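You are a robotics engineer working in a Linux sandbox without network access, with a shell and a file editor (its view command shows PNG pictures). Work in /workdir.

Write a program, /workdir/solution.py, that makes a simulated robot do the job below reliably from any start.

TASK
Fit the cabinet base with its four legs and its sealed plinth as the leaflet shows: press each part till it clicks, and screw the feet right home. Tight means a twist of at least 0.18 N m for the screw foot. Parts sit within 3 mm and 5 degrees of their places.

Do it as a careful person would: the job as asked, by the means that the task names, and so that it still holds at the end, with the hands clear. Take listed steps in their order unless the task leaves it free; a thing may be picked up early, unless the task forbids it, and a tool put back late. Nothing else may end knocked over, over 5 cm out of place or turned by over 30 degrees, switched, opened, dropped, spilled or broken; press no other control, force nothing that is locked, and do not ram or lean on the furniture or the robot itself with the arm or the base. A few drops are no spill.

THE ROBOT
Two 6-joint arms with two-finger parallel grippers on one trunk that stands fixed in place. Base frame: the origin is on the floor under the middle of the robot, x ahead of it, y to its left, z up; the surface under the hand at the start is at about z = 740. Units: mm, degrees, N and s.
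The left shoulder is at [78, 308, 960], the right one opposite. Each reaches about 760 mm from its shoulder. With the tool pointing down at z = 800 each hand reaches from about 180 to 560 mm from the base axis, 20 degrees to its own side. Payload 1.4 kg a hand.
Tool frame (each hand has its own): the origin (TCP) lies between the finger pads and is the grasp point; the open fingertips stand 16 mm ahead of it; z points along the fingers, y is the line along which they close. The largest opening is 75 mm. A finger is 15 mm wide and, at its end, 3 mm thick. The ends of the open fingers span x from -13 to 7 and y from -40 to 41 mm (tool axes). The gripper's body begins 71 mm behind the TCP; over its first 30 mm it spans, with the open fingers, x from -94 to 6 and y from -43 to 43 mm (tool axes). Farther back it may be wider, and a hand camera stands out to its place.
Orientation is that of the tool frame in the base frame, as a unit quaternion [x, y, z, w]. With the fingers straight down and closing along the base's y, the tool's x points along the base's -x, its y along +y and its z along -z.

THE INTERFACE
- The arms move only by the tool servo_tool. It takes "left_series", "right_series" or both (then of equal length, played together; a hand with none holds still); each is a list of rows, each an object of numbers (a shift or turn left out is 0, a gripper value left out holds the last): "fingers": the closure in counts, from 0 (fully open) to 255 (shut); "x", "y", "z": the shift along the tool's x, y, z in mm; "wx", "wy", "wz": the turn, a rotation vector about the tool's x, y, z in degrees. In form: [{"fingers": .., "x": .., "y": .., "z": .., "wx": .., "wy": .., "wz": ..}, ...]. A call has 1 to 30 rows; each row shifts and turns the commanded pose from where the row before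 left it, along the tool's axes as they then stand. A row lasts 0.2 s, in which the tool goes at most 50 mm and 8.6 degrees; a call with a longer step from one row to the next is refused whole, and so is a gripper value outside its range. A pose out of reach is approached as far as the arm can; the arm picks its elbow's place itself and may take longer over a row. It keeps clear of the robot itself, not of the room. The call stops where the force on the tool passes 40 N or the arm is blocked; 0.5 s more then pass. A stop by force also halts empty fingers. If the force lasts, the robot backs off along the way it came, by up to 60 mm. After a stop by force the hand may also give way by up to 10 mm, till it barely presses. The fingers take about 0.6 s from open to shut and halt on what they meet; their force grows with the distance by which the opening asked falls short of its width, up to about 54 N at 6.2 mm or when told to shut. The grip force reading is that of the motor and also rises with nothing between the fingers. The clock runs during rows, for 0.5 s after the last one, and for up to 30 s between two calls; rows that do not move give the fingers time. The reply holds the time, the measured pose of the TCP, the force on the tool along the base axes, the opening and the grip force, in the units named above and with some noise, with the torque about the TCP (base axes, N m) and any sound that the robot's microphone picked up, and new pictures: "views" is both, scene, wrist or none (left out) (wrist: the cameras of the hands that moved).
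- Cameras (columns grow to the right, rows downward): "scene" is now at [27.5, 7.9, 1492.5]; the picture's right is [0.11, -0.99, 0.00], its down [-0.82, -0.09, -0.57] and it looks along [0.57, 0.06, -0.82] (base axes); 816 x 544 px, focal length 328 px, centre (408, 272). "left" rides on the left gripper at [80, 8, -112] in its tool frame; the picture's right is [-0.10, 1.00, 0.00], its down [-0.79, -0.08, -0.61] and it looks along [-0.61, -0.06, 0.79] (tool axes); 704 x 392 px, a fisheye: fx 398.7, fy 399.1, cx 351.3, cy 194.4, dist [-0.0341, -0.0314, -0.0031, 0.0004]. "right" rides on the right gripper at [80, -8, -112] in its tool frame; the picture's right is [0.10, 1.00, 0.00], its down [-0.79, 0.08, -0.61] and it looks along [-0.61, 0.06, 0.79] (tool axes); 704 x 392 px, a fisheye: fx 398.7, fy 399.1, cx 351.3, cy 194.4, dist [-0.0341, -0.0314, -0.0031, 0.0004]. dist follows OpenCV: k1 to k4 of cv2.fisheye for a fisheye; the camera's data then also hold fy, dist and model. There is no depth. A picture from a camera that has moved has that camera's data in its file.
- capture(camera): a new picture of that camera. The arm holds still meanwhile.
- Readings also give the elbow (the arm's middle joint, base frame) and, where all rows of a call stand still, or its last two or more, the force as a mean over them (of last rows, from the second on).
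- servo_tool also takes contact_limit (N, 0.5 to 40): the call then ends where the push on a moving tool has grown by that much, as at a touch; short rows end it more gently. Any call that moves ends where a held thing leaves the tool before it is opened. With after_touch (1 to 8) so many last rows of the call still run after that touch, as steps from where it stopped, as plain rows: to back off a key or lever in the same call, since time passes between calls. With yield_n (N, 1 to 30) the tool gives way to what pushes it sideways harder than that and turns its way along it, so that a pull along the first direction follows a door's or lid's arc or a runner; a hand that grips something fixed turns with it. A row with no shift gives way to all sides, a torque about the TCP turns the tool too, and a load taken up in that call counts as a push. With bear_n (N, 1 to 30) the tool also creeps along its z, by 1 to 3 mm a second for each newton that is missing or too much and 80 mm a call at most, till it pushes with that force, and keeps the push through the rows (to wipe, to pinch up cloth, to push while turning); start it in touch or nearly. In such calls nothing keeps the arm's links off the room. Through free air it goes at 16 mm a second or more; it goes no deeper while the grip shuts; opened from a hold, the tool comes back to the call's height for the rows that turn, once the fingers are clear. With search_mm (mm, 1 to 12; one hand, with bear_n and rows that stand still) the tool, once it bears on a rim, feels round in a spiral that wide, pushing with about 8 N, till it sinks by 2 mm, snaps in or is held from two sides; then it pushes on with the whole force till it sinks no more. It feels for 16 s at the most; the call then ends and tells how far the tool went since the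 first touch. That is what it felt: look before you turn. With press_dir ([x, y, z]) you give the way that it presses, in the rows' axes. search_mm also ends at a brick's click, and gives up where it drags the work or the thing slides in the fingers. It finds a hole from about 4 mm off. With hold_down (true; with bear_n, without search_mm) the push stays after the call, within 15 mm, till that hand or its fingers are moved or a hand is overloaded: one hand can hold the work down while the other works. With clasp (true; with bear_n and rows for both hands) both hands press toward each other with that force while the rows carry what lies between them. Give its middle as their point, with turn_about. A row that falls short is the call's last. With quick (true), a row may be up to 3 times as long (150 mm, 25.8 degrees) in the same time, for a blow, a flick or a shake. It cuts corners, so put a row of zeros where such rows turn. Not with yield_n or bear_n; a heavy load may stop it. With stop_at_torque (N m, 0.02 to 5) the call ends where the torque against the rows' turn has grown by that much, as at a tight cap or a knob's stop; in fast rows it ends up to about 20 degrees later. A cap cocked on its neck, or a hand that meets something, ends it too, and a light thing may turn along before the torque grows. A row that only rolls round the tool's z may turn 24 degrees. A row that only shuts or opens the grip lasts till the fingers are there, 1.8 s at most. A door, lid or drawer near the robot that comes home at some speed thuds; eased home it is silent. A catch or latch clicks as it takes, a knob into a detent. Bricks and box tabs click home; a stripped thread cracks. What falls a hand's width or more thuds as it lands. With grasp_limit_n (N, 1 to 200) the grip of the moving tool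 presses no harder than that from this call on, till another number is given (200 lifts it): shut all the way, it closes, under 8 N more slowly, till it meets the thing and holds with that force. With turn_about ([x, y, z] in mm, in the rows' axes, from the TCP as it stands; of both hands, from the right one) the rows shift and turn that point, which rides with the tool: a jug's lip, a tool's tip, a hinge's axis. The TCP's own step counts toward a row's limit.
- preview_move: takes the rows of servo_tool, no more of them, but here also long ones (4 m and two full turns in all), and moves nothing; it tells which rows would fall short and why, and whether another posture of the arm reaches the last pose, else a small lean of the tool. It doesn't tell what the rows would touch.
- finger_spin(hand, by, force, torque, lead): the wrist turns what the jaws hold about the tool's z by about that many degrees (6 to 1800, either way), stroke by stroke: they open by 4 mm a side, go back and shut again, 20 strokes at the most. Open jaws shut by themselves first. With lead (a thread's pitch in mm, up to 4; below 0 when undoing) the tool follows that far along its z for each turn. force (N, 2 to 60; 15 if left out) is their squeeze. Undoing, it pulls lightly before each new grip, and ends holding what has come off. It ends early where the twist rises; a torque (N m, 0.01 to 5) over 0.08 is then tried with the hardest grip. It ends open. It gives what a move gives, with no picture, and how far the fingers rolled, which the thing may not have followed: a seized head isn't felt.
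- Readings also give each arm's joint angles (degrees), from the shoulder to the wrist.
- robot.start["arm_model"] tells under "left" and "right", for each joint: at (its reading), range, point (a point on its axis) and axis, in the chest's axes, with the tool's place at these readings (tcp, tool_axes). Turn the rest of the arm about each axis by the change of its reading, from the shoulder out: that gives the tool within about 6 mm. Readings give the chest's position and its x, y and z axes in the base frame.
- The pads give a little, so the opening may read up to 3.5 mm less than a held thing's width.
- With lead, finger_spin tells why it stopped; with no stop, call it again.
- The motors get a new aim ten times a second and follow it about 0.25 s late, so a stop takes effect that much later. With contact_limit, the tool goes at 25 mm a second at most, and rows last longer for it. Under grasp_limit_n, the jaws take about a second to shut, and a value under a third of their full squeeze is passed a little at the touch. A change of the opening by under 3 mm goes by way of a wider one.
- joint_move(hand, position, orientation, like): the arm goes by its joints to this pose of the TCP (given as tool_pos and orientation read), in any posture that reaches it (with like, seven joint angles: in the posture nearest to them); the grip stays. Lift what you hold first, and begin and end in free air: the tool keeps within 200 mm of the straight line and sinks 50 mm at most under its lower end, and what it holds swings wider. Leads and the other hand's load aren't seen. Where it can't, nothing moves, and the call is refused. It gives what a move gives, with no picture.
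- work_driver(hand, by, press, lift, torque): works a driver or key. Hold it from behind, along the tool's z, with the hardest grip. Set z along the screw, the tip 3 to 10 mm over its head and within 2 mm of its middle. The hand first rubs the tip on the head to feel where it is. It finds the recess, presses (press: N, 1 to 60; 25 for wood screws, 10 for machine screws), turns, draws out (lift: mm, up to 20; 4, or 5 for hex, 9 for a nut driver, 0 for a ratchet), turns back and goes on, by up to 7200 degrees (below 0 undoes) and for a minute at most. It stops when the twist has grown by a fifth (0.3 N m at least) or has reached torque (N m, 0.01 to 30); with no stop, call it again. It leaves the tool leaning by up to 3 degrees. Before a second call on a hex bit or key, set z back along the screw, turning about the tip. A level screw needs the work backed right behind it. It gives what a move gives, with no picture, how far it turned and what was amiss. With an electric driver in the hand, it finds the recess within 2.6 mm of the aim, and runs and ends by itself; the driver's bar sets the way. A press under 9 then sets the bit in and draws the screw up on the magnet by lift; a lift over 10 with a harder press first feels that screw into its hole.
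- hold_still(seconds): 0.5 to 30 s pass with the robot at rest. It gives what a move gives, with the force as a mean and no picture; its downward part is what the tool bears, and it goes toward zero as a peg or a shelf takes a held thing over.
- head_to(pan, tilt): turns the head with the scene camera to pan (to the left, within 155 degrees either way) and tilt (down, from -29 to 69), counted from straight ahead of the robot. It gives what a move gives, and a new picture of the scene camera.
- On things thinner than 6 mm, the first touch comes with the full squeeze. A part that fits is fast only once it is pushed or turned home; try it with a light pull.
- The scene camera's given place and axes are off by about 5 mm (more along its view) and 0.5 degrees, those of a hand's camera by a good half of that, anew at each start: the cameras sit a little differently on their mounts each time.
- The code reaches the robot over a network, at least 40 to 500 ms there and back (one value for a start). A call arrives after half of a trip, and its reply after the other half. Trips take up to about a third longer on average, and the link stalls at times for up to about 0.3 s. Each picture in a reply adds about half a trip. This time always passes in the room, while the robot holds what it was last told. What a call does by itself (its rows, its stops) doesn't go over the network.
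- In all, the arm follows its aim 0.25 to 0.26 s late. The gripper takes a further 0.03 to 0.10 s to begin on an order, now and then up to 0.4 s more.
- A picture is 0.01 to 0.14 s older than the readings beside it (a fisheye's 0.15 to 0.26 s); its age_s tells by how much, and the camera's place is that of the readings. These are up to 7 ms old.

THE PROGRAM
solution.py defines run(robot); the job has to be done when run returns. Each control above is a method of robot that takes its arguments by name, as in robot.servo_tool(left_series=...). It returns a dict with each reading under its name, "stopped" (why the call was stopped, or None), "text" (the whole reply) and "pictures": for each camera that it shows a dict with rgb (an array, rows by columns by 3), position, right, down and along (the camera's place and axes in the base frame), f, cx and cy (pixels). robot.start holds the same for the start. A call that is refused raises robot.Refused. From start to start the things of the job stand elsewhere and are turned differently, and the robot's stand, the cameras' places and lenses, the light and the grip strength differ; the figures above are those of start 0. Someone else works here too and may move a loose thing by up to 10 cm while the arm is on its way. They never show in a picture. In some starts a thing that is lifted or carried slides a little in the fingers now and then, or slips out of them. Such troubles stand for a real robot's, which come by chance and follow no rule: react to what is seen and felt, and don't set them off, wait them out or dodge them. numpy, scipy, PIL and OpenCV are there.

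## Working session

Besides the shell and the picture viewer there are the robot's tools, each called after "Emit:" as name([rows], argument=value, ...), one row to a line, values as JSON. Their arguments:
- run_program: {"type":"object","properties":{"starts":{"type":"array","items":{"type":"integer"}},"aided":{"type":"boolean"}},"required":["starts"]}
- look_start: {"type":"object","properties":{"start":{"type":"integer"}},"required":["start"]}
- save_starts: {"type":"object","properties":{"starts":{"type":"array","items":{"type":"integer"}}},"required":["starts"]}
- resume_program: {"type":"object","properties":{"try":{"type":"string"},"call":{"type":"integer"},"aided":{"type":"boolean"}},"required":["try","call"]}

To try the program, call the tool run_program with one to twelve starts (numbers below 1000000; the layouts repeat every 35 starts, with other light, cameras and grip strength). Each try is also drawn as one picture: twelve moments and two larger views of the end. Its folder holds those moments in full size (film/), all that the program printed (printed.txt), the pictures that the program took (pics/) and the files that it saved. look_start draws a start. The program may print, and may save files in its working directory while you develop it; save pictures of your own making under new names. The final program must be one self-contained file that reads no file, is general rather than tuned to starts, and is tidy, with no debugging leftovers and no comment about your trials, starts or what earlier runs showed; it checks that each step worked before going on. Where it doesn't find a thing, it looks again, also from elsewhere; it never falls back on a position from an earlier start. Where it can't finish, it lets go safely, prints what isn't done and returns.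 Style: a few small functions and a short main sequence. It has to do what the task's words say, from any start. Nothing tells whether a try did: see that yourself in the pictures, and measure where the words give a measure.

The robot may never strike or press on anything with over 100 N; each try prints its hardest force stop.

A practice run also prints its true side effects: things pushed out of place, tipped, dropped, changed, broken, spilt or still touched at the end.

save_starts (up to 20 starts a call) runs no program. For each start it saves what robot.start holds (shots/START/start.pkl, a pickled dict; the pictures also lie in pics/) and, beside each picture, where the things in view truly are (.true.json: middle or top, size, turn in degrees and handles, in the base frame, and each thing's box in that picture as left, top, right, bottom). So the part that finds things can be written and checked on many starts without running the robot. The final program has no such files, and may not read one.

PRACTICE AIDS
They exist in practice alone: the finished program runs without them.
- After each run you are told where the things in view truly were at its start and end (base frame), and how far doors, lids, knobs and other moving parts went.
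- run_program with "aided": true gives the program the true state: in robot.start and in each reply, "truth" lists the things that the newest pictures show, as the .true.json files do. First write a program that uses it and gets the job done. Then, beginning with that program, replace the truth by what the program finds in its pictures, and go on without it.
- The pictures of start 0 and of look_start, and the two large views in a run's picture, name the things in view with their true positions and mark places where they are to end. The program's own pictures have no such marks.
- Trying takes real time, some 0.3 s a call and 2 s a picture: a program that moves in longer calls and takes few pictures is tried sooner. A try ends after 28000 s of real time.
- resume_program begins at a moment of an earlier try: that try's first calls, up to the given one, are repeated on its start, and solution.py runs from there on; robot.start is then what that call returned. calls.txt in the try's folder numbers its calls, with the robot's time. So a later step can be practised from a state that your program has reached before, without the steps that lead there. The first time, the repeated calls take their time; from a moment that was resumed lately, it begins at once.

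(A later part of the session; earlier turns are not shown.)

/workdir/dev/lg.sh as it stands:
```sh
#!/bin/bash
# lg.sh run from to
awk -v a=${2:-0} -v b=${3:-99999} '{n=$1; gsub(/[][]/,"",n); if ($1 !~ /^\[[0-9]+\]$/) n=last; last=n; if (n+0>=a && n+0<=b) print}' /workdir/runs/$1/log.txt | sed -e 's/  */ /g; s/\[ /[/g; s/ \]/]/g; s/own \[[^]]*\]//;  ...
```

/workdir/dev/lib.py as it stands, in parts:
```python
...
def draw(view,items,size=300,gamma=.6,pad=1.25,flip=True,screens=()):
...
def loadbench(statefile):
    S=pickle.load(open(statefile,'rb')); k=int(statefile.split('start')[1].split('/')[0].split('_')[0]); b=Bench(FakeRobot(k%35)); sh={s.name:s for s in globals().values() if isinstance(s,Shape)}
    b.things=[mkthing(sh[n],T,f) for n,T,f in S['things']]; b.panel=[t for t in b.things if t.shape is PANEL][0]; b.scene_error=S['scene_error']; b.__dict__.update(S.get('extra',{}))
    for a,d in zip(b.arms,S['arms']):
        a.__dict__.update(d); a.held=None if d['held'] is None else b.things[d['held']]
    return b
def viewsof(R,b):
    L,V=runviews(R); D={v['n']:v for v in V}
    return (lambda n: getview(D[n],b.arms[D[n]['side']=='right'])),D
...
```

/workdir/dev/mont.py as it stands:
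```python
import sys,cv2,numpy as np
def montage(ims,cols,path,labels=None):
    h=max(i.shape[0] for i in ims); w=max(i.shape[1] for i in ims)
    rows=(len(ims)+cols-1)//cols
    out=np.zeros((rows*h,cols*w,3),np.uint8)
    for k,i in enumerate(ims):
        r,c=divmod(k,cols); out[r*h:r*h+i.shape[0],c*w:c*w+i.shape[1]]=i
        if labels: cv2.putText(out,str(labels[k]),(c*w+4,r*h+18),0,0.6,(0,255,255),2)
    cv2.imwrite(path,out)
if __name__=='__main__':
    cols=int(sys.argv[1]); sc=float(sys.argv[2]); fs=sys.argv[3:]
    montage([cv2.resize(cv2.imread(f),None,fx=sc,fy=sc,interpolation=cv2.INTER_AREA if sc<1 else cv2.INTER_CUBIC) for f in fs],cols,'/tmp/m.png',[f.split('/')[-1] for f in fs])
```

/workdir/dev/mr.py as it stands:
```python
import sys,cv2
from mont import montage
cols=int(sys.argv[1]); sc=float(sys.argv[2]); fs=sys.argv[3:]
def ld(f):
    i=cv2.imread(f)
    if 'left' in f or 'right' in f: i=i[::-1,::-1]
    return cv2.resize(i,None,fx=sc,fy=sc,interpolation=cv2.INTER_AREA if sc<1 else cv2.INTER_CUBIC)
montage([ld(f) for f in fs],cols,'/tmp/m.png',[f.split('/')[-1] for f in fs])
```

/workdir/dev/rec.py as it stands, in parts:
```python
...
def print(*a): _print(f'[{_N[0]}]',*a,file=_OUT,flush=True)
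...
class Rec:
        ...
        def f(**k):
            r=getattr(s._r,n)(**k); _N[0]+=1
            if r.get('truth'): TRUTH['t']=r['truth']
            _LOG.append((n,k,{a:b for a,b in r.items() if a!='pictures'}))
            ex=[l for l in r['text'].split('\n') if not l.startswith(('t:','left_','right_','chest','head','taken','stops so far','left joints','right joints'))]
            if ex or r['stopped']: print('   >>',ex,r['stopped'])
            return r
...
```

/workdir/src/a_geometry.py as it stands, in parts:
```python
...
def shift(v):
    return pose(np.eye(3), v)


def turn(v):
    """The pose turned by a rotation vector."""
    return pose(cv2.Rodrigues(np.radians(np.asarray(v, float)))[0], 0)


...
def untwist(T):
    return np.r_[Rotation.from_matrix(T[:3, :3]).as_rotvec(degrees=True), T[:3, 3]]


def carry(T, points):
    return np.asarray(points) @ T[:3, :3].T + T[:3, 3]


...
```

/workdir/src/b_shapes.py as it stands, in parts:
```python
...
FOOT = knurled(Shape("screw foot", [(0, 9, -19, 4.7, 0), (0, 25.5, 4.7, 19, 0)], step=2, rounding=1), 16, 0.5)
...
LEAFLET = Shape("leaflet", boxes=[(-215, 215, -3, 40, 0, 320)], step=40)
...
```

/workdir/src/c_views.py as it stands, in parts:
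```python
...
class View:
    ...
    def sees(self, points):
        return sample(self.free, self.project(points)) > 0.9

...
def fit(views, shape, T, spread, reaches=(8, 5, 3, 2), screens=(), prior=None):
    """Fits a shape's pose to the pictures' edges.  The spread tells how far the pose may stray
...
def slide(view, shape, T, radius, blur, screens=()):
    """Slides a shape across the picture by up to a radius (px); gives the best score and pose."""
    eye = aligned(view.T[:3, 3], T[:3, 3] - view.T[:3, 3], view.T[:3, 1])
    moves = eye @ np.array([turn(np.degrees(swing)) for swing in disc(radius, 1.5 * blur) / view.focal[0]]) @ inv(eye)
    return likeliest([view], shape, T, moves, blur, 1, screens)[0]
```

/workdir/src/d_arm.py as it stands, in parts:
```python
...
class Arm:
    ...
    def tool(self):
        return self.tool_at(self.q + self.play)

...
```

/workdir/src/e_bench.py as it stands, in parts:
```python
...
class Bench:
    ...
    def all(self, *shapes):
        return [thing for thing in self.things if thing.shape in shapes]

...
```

```bash
cd /workdir/dev; cat dims.py | head -50; cat > t54.py <<'E'
from lib import *
ims=[];N=[]
for k,ns in ((0,(383,404,534)),(25,(442,704)),(4,(589,)),):
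    R=f'/workdir/runs/026_start{k}'; b=loadbench(sorted(glob.glob(R+'/state*.pkl'))[3]); get,D=viewsof(R,b)
    S0=loadbench(sorted(glob.glob(R+'/state*.pkl'))[0]); t0=[t for t in D[min(D)]['truth'] if 'panel' in t['name']][0]; off=S0.panel.at-t0['centre']-9*Z
    for n in ns:
        n=min(D,key=lambda m:abs(m-n)); v=get(n); t=min([t for t in D[n]['truth'] if 'foot' in t['name']],key=lambda t:norm(t['centre']-v.tool[:3,3]))
        T=shift(t['centre']+off)@turn(Z*t['yaw']); T0=T
        T=slide(v,FOOT,T,20,1.5)[1]; f=fit([v],FOOT,T,(.3,.3,.3,1,1,1),(5,3,2,2))
        print(k,n,t['centre'],f.support,untwist(inv(T0)@f.T)); ims.append(draw(v,[(FOOT,f.T)],520,pad=1.1,gamma=.5)); N.append(f'{k} {n}')
montage(ims,3,'/tmp/m.png',N)
E
python3 t54.py
```

```text
from lib import *
from scipy.spatial import cKDTree
def fitdims(mk,p,data,its=5,sig=1.0):
    """data: list of [view,T,prior,spread,screens]"""
    p=np.array(p,float); p0=p.copy()
    for it in range(its):
        S=mk(p); SS=[mk(p+d) for d in np.eye(len(p))*.002]; H=np.eye(len(p))/sig**2; g=H@(p-p0); sup=[]; dev=[]
        for d in data:
            v,T,pr,sp,sc=d; F=fit([v],S,T,sp,(4,3,2),sc,pr); d[1]=T=F.T; sup.append(F.support); dev.append(T[:3,3]-pr[:3,3])
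            e=seen_edges(v,S,T,sc)
            if len(e)<12: continue
            n,f,w=match_edges(v,e,2.5); m,sl,w=edge_equations(v,e,T,2.5); J=[]
            for S2 in SS:
                e2=seen_edges(v,S2,T,anywhere=True); dd,ii=cKDTree(e2[:,:3]).query(e[:,:3]); J.append(((v.project(e2[ii,:3])-v.project(e[:,:3]))*n).sum(1)/.002); w=w*(dd<.02)
            J=np.array(J).T; w=w/(1+(m/1.)**2)**2; ax=np.kron(np.eye(2),pr[:3,:3].T)*sp; K=inv(ax@ax.T+np.diag([0,0,50*bool(S.rings),0,0,0])); st=untwist(inv(pr)@T)
            A=inv(sl.T*w@sl+K); B=J.T*w@sl; H+=J.T*w@J-B@A@B.T; g+=J.T@(w*m)-B@A@(sl.T@(w*m)+K@st)
        p-=np.clip(solve(H,g),-.6,.6); print(p,round(np.mean(sup),3))
    return p,np.array(sup),np.array(dev)
0 383 [555.0, -123.0, 859.0] 0.5558987104551156 [-0.22  0.26 -8.23 -0.34 -1.69 -1.06]
0 401 [555.0, -123.0, 856.0] 0.44678853260231094 [ 0.31  0.08 -1.89 -0.48  0.76 -0.99]
0 534 [554.0, 23.0, 859.0] 0.6475164136587576 [-0.05 -0.24 -0.2   0.61  1.23 -0.36]
25 445 [559.0, 18.0, 859.0] 0.704827930681273 [ 0.06  0.17 -6.36 -0.04 -1.42 -0.84]
25 704 [558.0, -126.0, 859.0] 0.6234682667192265 [0.16 0.06 2.88 0.07 1.34 0.14]
4 589 [535.0, -4.0, 859.0] 0.477789550809742 [ 0.14  0.33 -7.82 -2.05  2.08 -0.16]
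```

View /tmp/m.png

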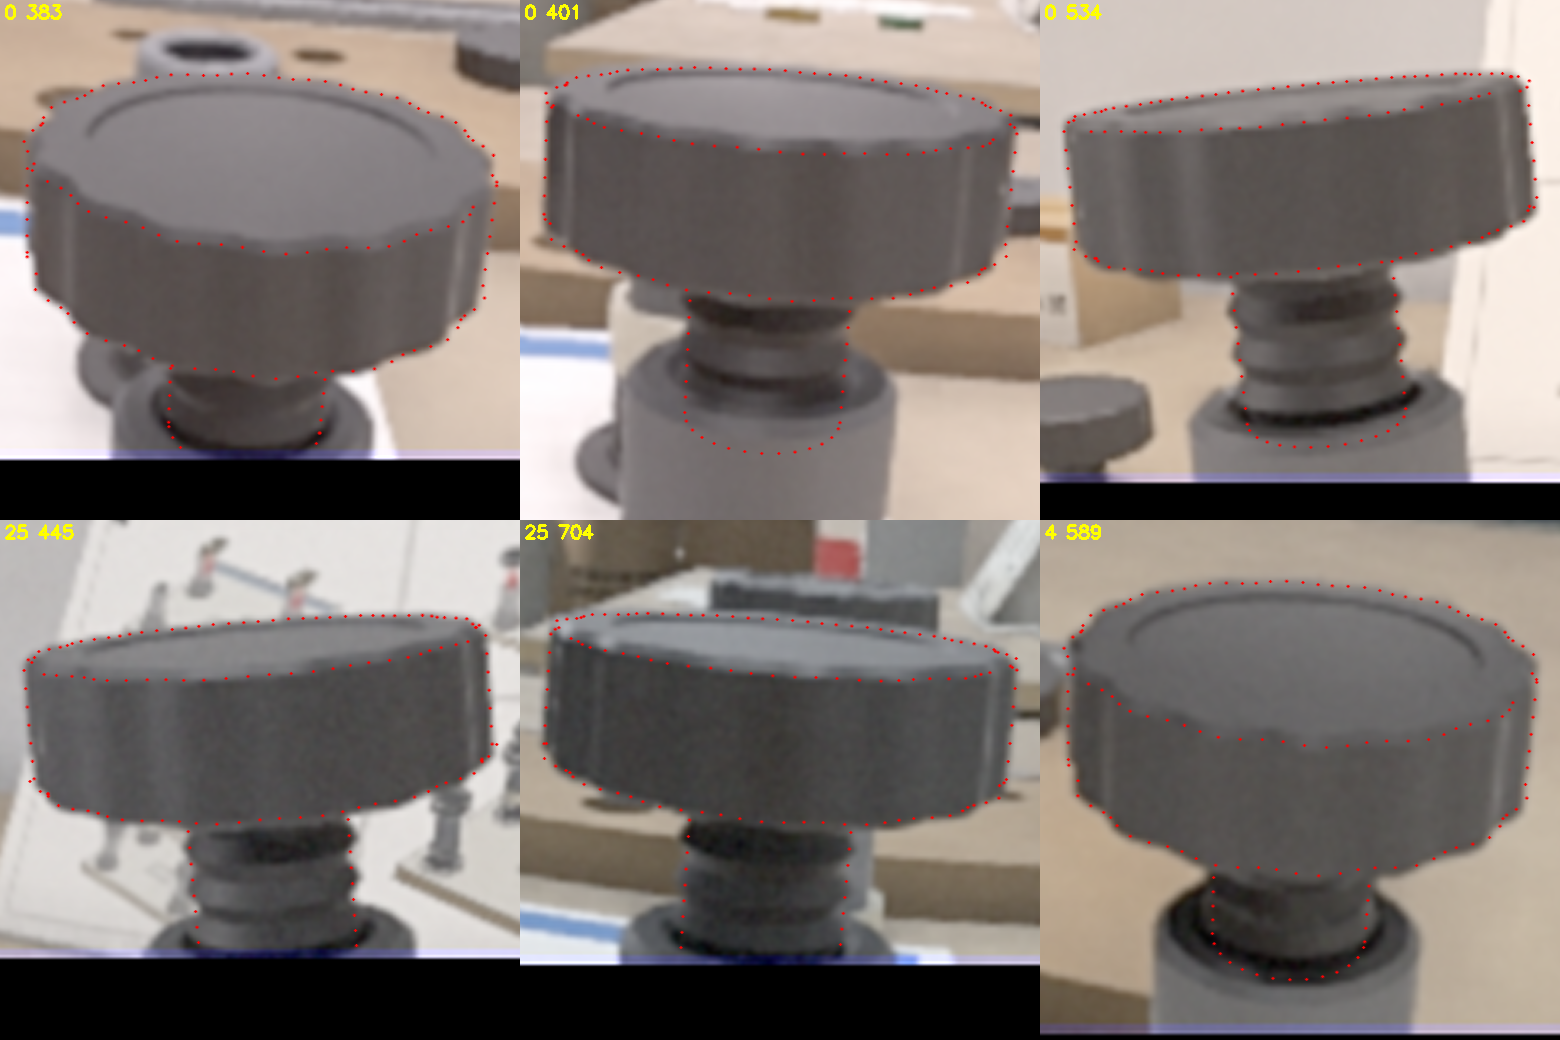

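```bash
cd /workdir; W=150 dev/lg.sh 026_start6 795 990 | grep -v " panel 0\|looked\|watch\|choose\|\] [0-9] \[" | awk '/inhand|poised/{n++; if(n>22) next} {print}' | head -75
```

```text
[801] long plinth board 0.75 [-0.2 -0.2 4. 485.7 -460.5 790.6]
[802] == t 1638.4 cpu 158 home 14
[802] regrip 21 324 right 10 16 [349.9 -257.9 811.] 0
[804] pick plinth board right [485.7 -460.5 790.6] 0 0.67 [-0.3 -0. -0.1 1.8 1.9 -0.1]
[807] grip 15.8 [-0.1 0. -0.1 0.1 -0.4 -1.]
[814] regrip 0 199 right 10 16 [441.2 -251.3 811.] 0
[817] pick plinth board right [349.9 -257.9 811.] 0 0.81 [-0. 0.1 -0.4 2.3 -0.3 0.]
[822] grip 15.8 [0.2 0. -0. 0.5 -1.3 -0.9]
[830] plan plinth board right [0. 93.3] pitch 30 [4.5 -0. 35.8] 16
[832] pick plinth board right [441.2 -251.3 811.] 0 0.74 [0.1 0.1 0.2 -3.2 -0.6 0.7]
[835] grip 15.8 [0.1 -0.1 -0.4 0.6 -0. 0.4]
[841] inhand 0.46 [0.2 0.1 -0.4 -1.3 -0.2 -0.3] 15.8
[844] inhand 0.45 [0. -0. 0. -0. -0.1 -0.3] 15.8
[844] poised [0.4 -0.9 -2.8] rot [0.1 -0.1 0.] F [1.2 1.3 -2.7] [([536, -22, 819], 76, 0)]
[845] dip 0 [1.4 -0.7 10.4] rot [0.3 0.1 -0.] F [0.7 1.1 -2.3] 
[846] bear 0 [-3.7 -5.5 1.5] rot [-0.6 -1.1 -0.2] F [-0.8 -1. -1.3] 
[850] inhand 0.44 [0.2 0.4 0.1 -0.8 -0. -0.5] 15.8
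[850] poised [0.7 0.8 2.2] rot [0.2 0.7 0.2] F [-1.3 -0.9 -3.1] [([536, -21, 825], 76, 1)]
[851] dip 1 [1.1 0.7 10.1] rot [0.2 0.7 0.1] F [-0.7 -0.1 -2.2] 
[852] bear 1 [-2.6 -3.1 -1.] rot [-0.6 -0.2 -0.] F [0.4 -0.5 1.2] 
[856] inhand 0.45 [0.1 0.5 0. -0.4 -0.1 -0.6] 15.8
[856] poised [0.9 0.8 -2.] rot [0.2 0.5 0.1] F [0.8 1.3 -2.] [([536, -21, 821], 76, 1)]
[859] inhand 0.46 [0.1 -0. 0. -0. 0.1 0.1] 15.8
[859] poised [1. 1. 1.5] rot [0.3 0.2 0.1] F [-0.4 0.1 -2.6] [([536, -21, 825], 76, 0)]
[862] inhand 0.44 [-0. 0. -0. -0.1 -0.1 -0.2] 15.8
[862] poised [0.5 0. -0.4] rot [0.1 0.1 -0.] F [0.6 0.3 -1.7] [([535, -22, 823], 76, 1)]
[863] dip 2 [-0.2 -0.2 8.9] rot [0.1 0.1 -0.1] F [0.4 0.8 -2.5] 
[864] bear 2 [-4.9 -4.2 0.1] rot [-0.7 -0.9 -0.1] F [1. 1. -0.4] 
[868] inhand 0.45 [0.1 0.2 0. -0.5 -0.2 -0.7] 15.8
[868] poised [-0.5 0.7 -2.2] rot [0.2 0.1 0.] F [0.7 0.7 -2.1] [([536, -22, 822], 76, 1)]
[871] inhand 0.46 [0. 0. 0. 0.5 0.1 0.3] 15.8
[871] poised [1. -0.6 2.9] rot [0. -0. 0.] F [-0.5 0.5 -2.1] [([538, -24, 827], 76, 1)]
[872] poised [-1.6 -1.2 -4.2] rot [-0.3 -0.2 0.1] F [0.5 -0.1 -1.8] [([535, -24, 819], 76, 1)]
[873] poised [-2. -0.7 -2.4] rot [-0.3 -0.2 -0.1] F [0.4 0.6 -2.8] [([535, -23, 821], 76, 1)]
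[876] inhand 0.47 [0.1 0.1 -0. 0.1 -0.1 -0.5] 15.8
[876] poised [-0.1 -0. -0.2] rot [0.2 0.1 0.] F [0.3 -0.4 -3.] [([536, -23, 824], 76, 1)]
[877] dip 3 [1.3 -1.4 11.4] rot [0.3 0.2 0.] F [-0.3 1.1 -2.9] 
[878] bear 3 [-4.2 -6.5 0.2] rot [-0.6 -1.2 -0.1] F [-2.6 -0.7 -2.4] 
[882] inhand 0.48 [-0. 0. 0. -1. -0. -0.1] 15.8
[882] poised [0.8 1.2 3.] rot [0.2 0.2 0.1] F [0.6 0.8 -3.] [([537, -20, 827], 76, 1)]
[885] inhand 0.47 [0. 0. -0. 0.2 -0. -0.1] 15.8
[889] dip 4 [1.1 1.3 7.8] rot [0.2 0.1 -0.1] F [0.1 0.9 -2.1] 
[890] bear 4 [-2.8 -2.5 -0.5] rot [-0.5 -0.9 -0.3] F [1.1 0.5 -0.3] 
[891] push 4 [-4.1 -1.8 -3.9] rot [-0.6 -0.9 -0.2] F [0.1 0.4 4.6] 
[892] push 8 [-4.5 -2.3 -5.2] rot [-0.5 -1. -0.2] F [2.8 1.9 8.5] 
[893] push 12 [-6.3 -3.4 -6.7] rot [-0.7 -1.3 -0.2] F [-1.2 -0.5 9.6] 
[897] inspect plinth board 0.58 253 [-1.1 -0.1 -0.2 0. -1.2 9.7] ([([533, -24, 804], 76, 0)], [([439, 1], -104.0)])
[897] Setback: a plinth board is not quite home
[904] == t 1814.6 cpu 169 home 14
[907] inspect plinth board 0.78 227 [-0.1 -1.6 0.2 -0.1 -1.4 2.9] ([([533, -24, 804], 76, 0)], [([439, 1], -104.0)])
[913] grip 15.8 [-0.1 0.1 0. 1. 0.6 0.6]
[932] dip 0 [0.2 0.3 8.3] rot [0. -0.1 -0.] F [1.6 0.7 -2.2] 
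[933] bear 0 [-1.7 -2.1 0.1] rot [-0.5 -0.8 -0.1] F [2.1 1.7 -1.] 
[934] push 4 [-3.4 -0.1 -2.6] rot [-0.4 -0.7 0.] F [3.1 1.7 4.5] 
[935] push 8 [-3.7 -0.5 -3.8] rot [-0.4 -0.7 0.] F [2.9 2.2 8.5] 
[936] push 12 [-4.7 -1.8 -5.4] rot [-0.6 -0.9 -0.1] F [1.3 0.7 10.1] 
[940] inspect plinth board 0.76 158 [-0.1 -0.4 0.2 -0.1 -0.5 1.6] ([([535, -19, 804], 76, 0)], [([439, 1], -104.0)])
[940] Setback: a plinth board is not quite home
[948] == t 1888.5 cpu 172 home 14
[951] inspect plinth board 0.76 230 [-0.2 0.2 0.2 -0.4 -0.9 -0.3] ([([535, -19, 804], 76, 0)], [([439, 1], -104.0)])
[965] long sealing strip 0.47 [0.4 -0.4 -16.4 428.6 538.7 739.5]
[966] == t 1925.6 cpu 175 home 15
[966] fetch 0.5 9 left [-10.9 178.6 -0. -39.4 0. 17.1] 1.4314726903704411
[968] pick sealing strip left [428.6 538.7 739.5] 1 0.43 [0.1 -0. 0.2 0.1 0.9 -0.7]
[974] grip 19.7 [0.1 -0. -0.3 0.4 0.4 -1.7]
[981] regrip 27 357 left 40 20 [401.2 -229. 773.] 0
[983] pick sealing strip left [393.7 275.2 773.] 0 0.15 [0. 0. 0.6 0. 0.5 -0.]
[983] Setback: the sealing strip is not where it was
[989] Not done: sealing strip
[989] real 3065.898997783661 cpu 182.366149982 pics 217
```

```bash
cd /workdir/runs; python3 ../dev/mr.py 4 0.85 026_start6/d0897_f.jpg 026_start6/d0983_p.jpg 026_start6/d0165_p.jpg 026_start25/d0301_p.jpg 026_start9/d0340_p.jpg 026_start4/d0384_f.jpg $(ls 026_start28/d021[5-9]_p.jpg | tail -1)  $(ls 026_start29/d01[78]*_p.jpg | tail -1); for a in "6 165" "25 301" "9 340" "4 384" "20 301"; do set -- $a; W=200 ../dev/lg.sh 026_start$1 $2 $2 | grep "pick \|inspect "; done; W=200 ../dev/lg.sh 026_start28 214 221 | grep -v "\] [0-9] \["; W=200 ../dev/lg.sh 026_start29 160 183| grep -v "\] [0-9] \[\|choose"
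```

```text
[165] pick leg socket left [610.3 246. 757.] 0 0.13 [-1.3 2.3 0. 10.4 5.9 1.2]
[301] pick plinth clip right [552.9 -235.9 773.] 0 0.15 [0. 0. -3. 6.9 3.7 0.5]
[340] pick plinth clip right [388.1 -350.2 773.] 0 0.15 [-0. -0. -9.8 5.9 -14.3 -0.7]
[384] inspect plinth clip 0.67 112 [-0. 0. 2.2 0.4 0.2 -0.4] ([([512, 0, 794], -93, 0)], [([446, -108], -97.0)])
[301] inspect plinth clip 0.68 88 [-0.1 -0. -18.4 -0. -0. -1.4] ([([476, 67, 794], -96, 0)], [([412, -43], -95.0)])
[216] pick leg socket left [562. 370.5 758.3] 27 0.59 [-0.8 0.5 -0. 0.6 -0.6 -0.6]
[221] grip 48.4 [0.2 0.1 -0.2 1.3 -1.1 0.6]
[221] Setback: the leg socket is not where it was
[162] == t 371.3 cpu 80 home 3
[162] regrip 37 420 left 140 56 [432.1 54.9 781.7] 113
[165] pick leg socket left [520.7 386.1 758.6] 179 0.59 [1.3 0.9 -0. 0.1 1.3 -0.7]
[168] grip 54.1 [0.2 0.4 0.2 0.2 -1.1 2.3]
[170] inhand 0.75 [0.2 0.2 0. -0.3 -0.1 -1.3] 54.1
[177] regrip 2 202 left 70 38 [330. 630. 758.8] 27
[179] pick leg socket left [432.1 54.9 781.7] 113 0.69 [-4.5 2.1 0. 0.9 -4.6 0.1]
[183] Setback: the leg socket is not where it was
```

View /tmp/m.png

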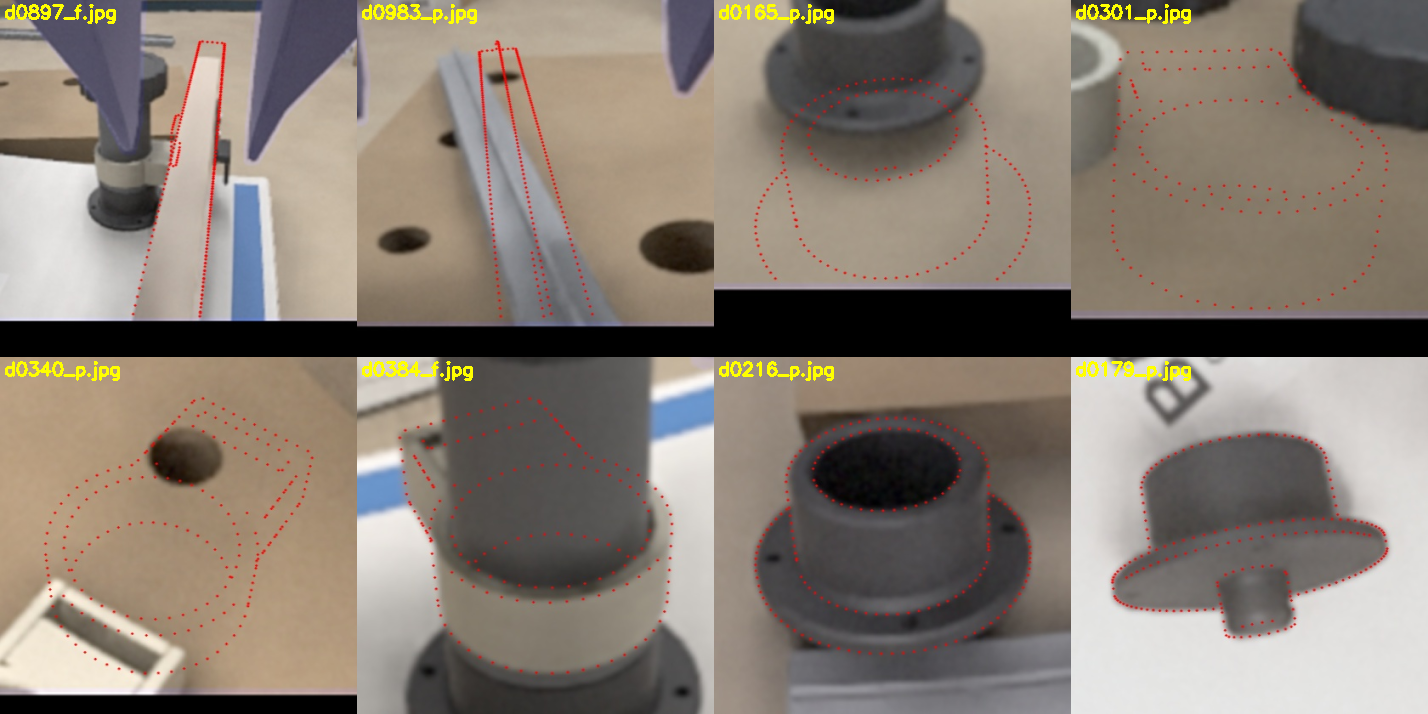

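```bash
cd /workdir/dev; cat > t55.py <<'E'
from lib import *
best=[]
for k in (0,25,28,20):
    R=f'/workdir/runs/026_start{k}'; b=loadbench(sorted(glob.glob(R+'/state*.pkl'))[0]); get,D=viewsof(R,b)
    for L in b.all(LEAFLET):
        v=get(min(D)); P=carry(L.T,[(x,20,z) for x in range(-200,201,50) for z in range(20,301,40)]); v.free[:]=0; v.free[3:-3,3:-3]=1
        for n,d in D.items():
            v.T=d['T']; best.append((v.sees(P).mean()**2/norm(d['T'][:3,3]-P.mean(0))*(d['w']>60),k,d['f']))
best.sort(reverse=True); seen={}
for s,k,f in best: seen.setdefault(k,f)
print(seen)
ims=[cv2.resize(cv2.imread(f)[::-1,::-1],None,fx=1.6,fy=1.6,interpolation=cv2.INTER_CUBIC) for f in list(seen.values())[:2]]
cv2.imwrite('/tmp/m.png',np.vstack(ims))
E
python3 t55.py; ls /tmp/*leaf* /workdir/*leaf* 2>/dev/null
```

```text
{25: '/workdir/runs/026_start25/pics/489_left.png', 0: '/workdir/runs/026_start0/pics/516_right.png', 28: '/workdir/runs/026_start28/pics/879_right.png', 20: '/workdir/runs/026_start20/pics/380_right.png'}
```

View /tmp/m.png

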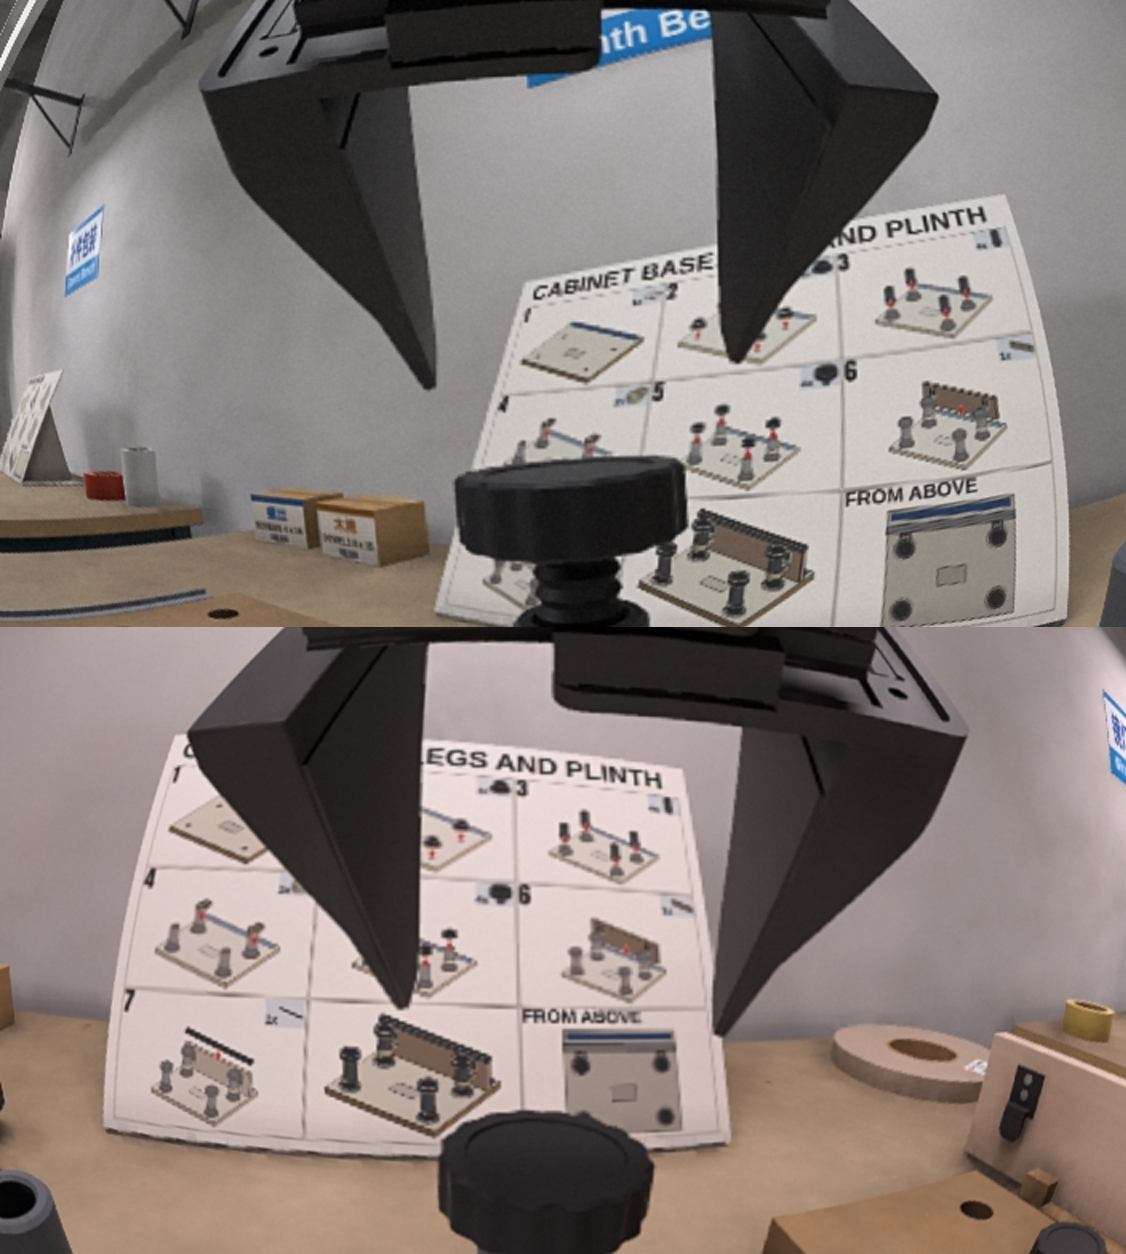

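```bash
cd /workdir; W=150 dev/lg.sh 026_start12 790 846 | grep -v "looked\|watch\|choose\|\] [0-9] \[" | tail -42; W=170 dev/lg.sh 026_start29 398 421 | grep -v "looked\|part \|\] [0-9] \["; cd runs/026_start12; ls d08[2-4]*
```

```text
[803] long sealing strip 0.71 [0.7 -0.1 -6.4 374.5 408.3 745.]
[804] == t 1799.9 cpu 178 home 15
[804] fetch 0.5 266 left [5.1 -179.1 0. 0.8 0. 16.9] 0.9946095838339488
[806] pick sealing strip left [374.5 408.3 745.] 1 0.48 [-0.1 0. -0.4 0. -1.3 -0.3]
[809] grip 19.7 [0.1 0.1 0.4 2.1 -0.5 0.7]
[816] plan sealing strip left [0. 93.3] pitch 10 [1.6 0. 9.9] 20
[818] pick sealing strip left [442.4 300.1 773.] 0 0.72 [0.1 0. 2.4 0. -1.1 0.2]
[821] grip 19.6 [0.4 0.2 -0.1 1.2 -0.8 -0.3]
[827] panel 0.86 141 [-0. 0.1 0.2 -0.2 -0.1 0.3]
[827] board 0.0 0 [0. -0. 0. 0. -0. -0.]
[828] panel 0.8 227 [0.1 0. -0.2 0.9 0.4 0.9]
[828] board 0.74 175 [0.3 0.6 -0.5 1.4 -2.4 0.]
[828] inhand 0.63 [0.7 2.9 0.9 7.2 0.5 -9.] 19.6
[830] panel 0.91 79 [-0. -0. -0. 0.9 -0. 0.2]
[830] board 0.0 0 [0. 0. -0. -0. 0. 0.]
[831] panel 0.77 237 [0.1 0. -0.2 0.4 0.4 0.6]
[831] board 0.62 101 [-0.3 -0.3 -0.1 -0.6 -1.8 0.3]
[831] inhand 0.65 [0.1 0.1 -0. -0.8 0.2 1.6] 19.6
[831] poised [-0. 0.2 0.9] rot [0.3 -0.1 -0.1] F [0.3 0.6 0.4] []
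[832] dip 0 [-1.4 -0.7 2.3] rot [0.8 0.1 0.2] F [-0.1 -0.2 0.8] 
[833] bear 0 [-2.4 0.1 -4.1] rot [1.3 -0. 0.3] F [2.9 0.1 7.2] 
[834] push 4 [-1.1 1.9 -4.] rot [1.2 0.1 0.6] F [3. -1.1 4.2] 
[835] push 8 [-1.7 2.1 -5.] rot [1. -0. 0.5] F [2.9 -0.8 8.1] 
[836] push 12 [-2.1 2.3 -5.3] rot [1. -0.1 0.4] F [1.6 0.3 11.1] 
[837] >> ['heard: snap'] None
[837] push 16 [-3. 3.7 -10.] rot [1.5 -0.5 0.4] F [0.8 -0.1 12.7] 
[846] The legs and the plinth are fitted.
[846] real 2837.0322234630585 cpu 183.0543427 pics 178
[398] panel 0.71 324 [-0. 0. 0.1 -1.8 0.5 0.1]
[398] inspect plinth clip 0.63 149 [0. 0.1 0.1 -0.4 -0.4 -0.1] ([([494, 118, 794], -93, 0)], [([435, 5], -93.0)])
[400] == t 856.3 cpu 147 home 10
[400] choose screw foot [[50, 78, 50, 49], [300, 300, 300, 300], [41, 38, 37, 40], [37, 54, 28, 37]] [4, 0, 1, 11] [19, 22, 27, 30] (3, 0, 1, 2)
[400] Setback: a screw foot is out of reach
[415] == t 911.6 cpu 175 home 10
[415] choose screw foot [[50, 78, 50, 49], [41, 38, 37, 40], [37, 54, 28, 37], [300, 300, 300, 300]] [4, 1, 11, 0] [19, 22, 27, 30] (3, 1, 2, 0)
[415] fetch 1.0052631578947369 1 right [-13.7 122.8 -7.9 -20.9 0. 21.8] 57.45557265048535
[417] pick screw foot right [776.4 -225.5 758.6] 1 0.76 [0.1 2.2 2.7 -2.1 -1.1 -0.8]
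[421] grip 0.0 [0.4 -0. 0.1 -0.1 -0.4 0.9]
[421] Setback: the screw foot is not where it was
d0827_b.jpg
d0827_t.jpg
d0828_b.jpg
d0828_h0.jpg
d0828_h1.jpg
d0828_t.jpg
d0830_b.jpg
d0830_t.jpg
d0831_b.jpg
d0831_h0.jpg
d0831_h1.jpg
d0831_t.jpg
```

```bash
cd /workdir/runs/026_start12; ls film | tail -4; python3 - <<'E'
import cv2,numpy as np,glob
a=[cv2.imread(f) for f in ('d0828_h0.jpg','d0828_h1.jpg','d0831_h1.jpg')]
f=cv2.imread('film.png'); print(f.shape)
h=f.shape[0]; b=f[int(h*.58):]; b=cv2.resize(b,(1260,int(b.shape[0]*1260/b.shape[1])))
cv2.imwrite('/tmp/m.png',np.vstack([np.hstack(a),b]))
E
```

```text
08_1441s.png
09_1634s.png
10_1761s.png
11_1890s.png
(1000, 1280, 3)
```

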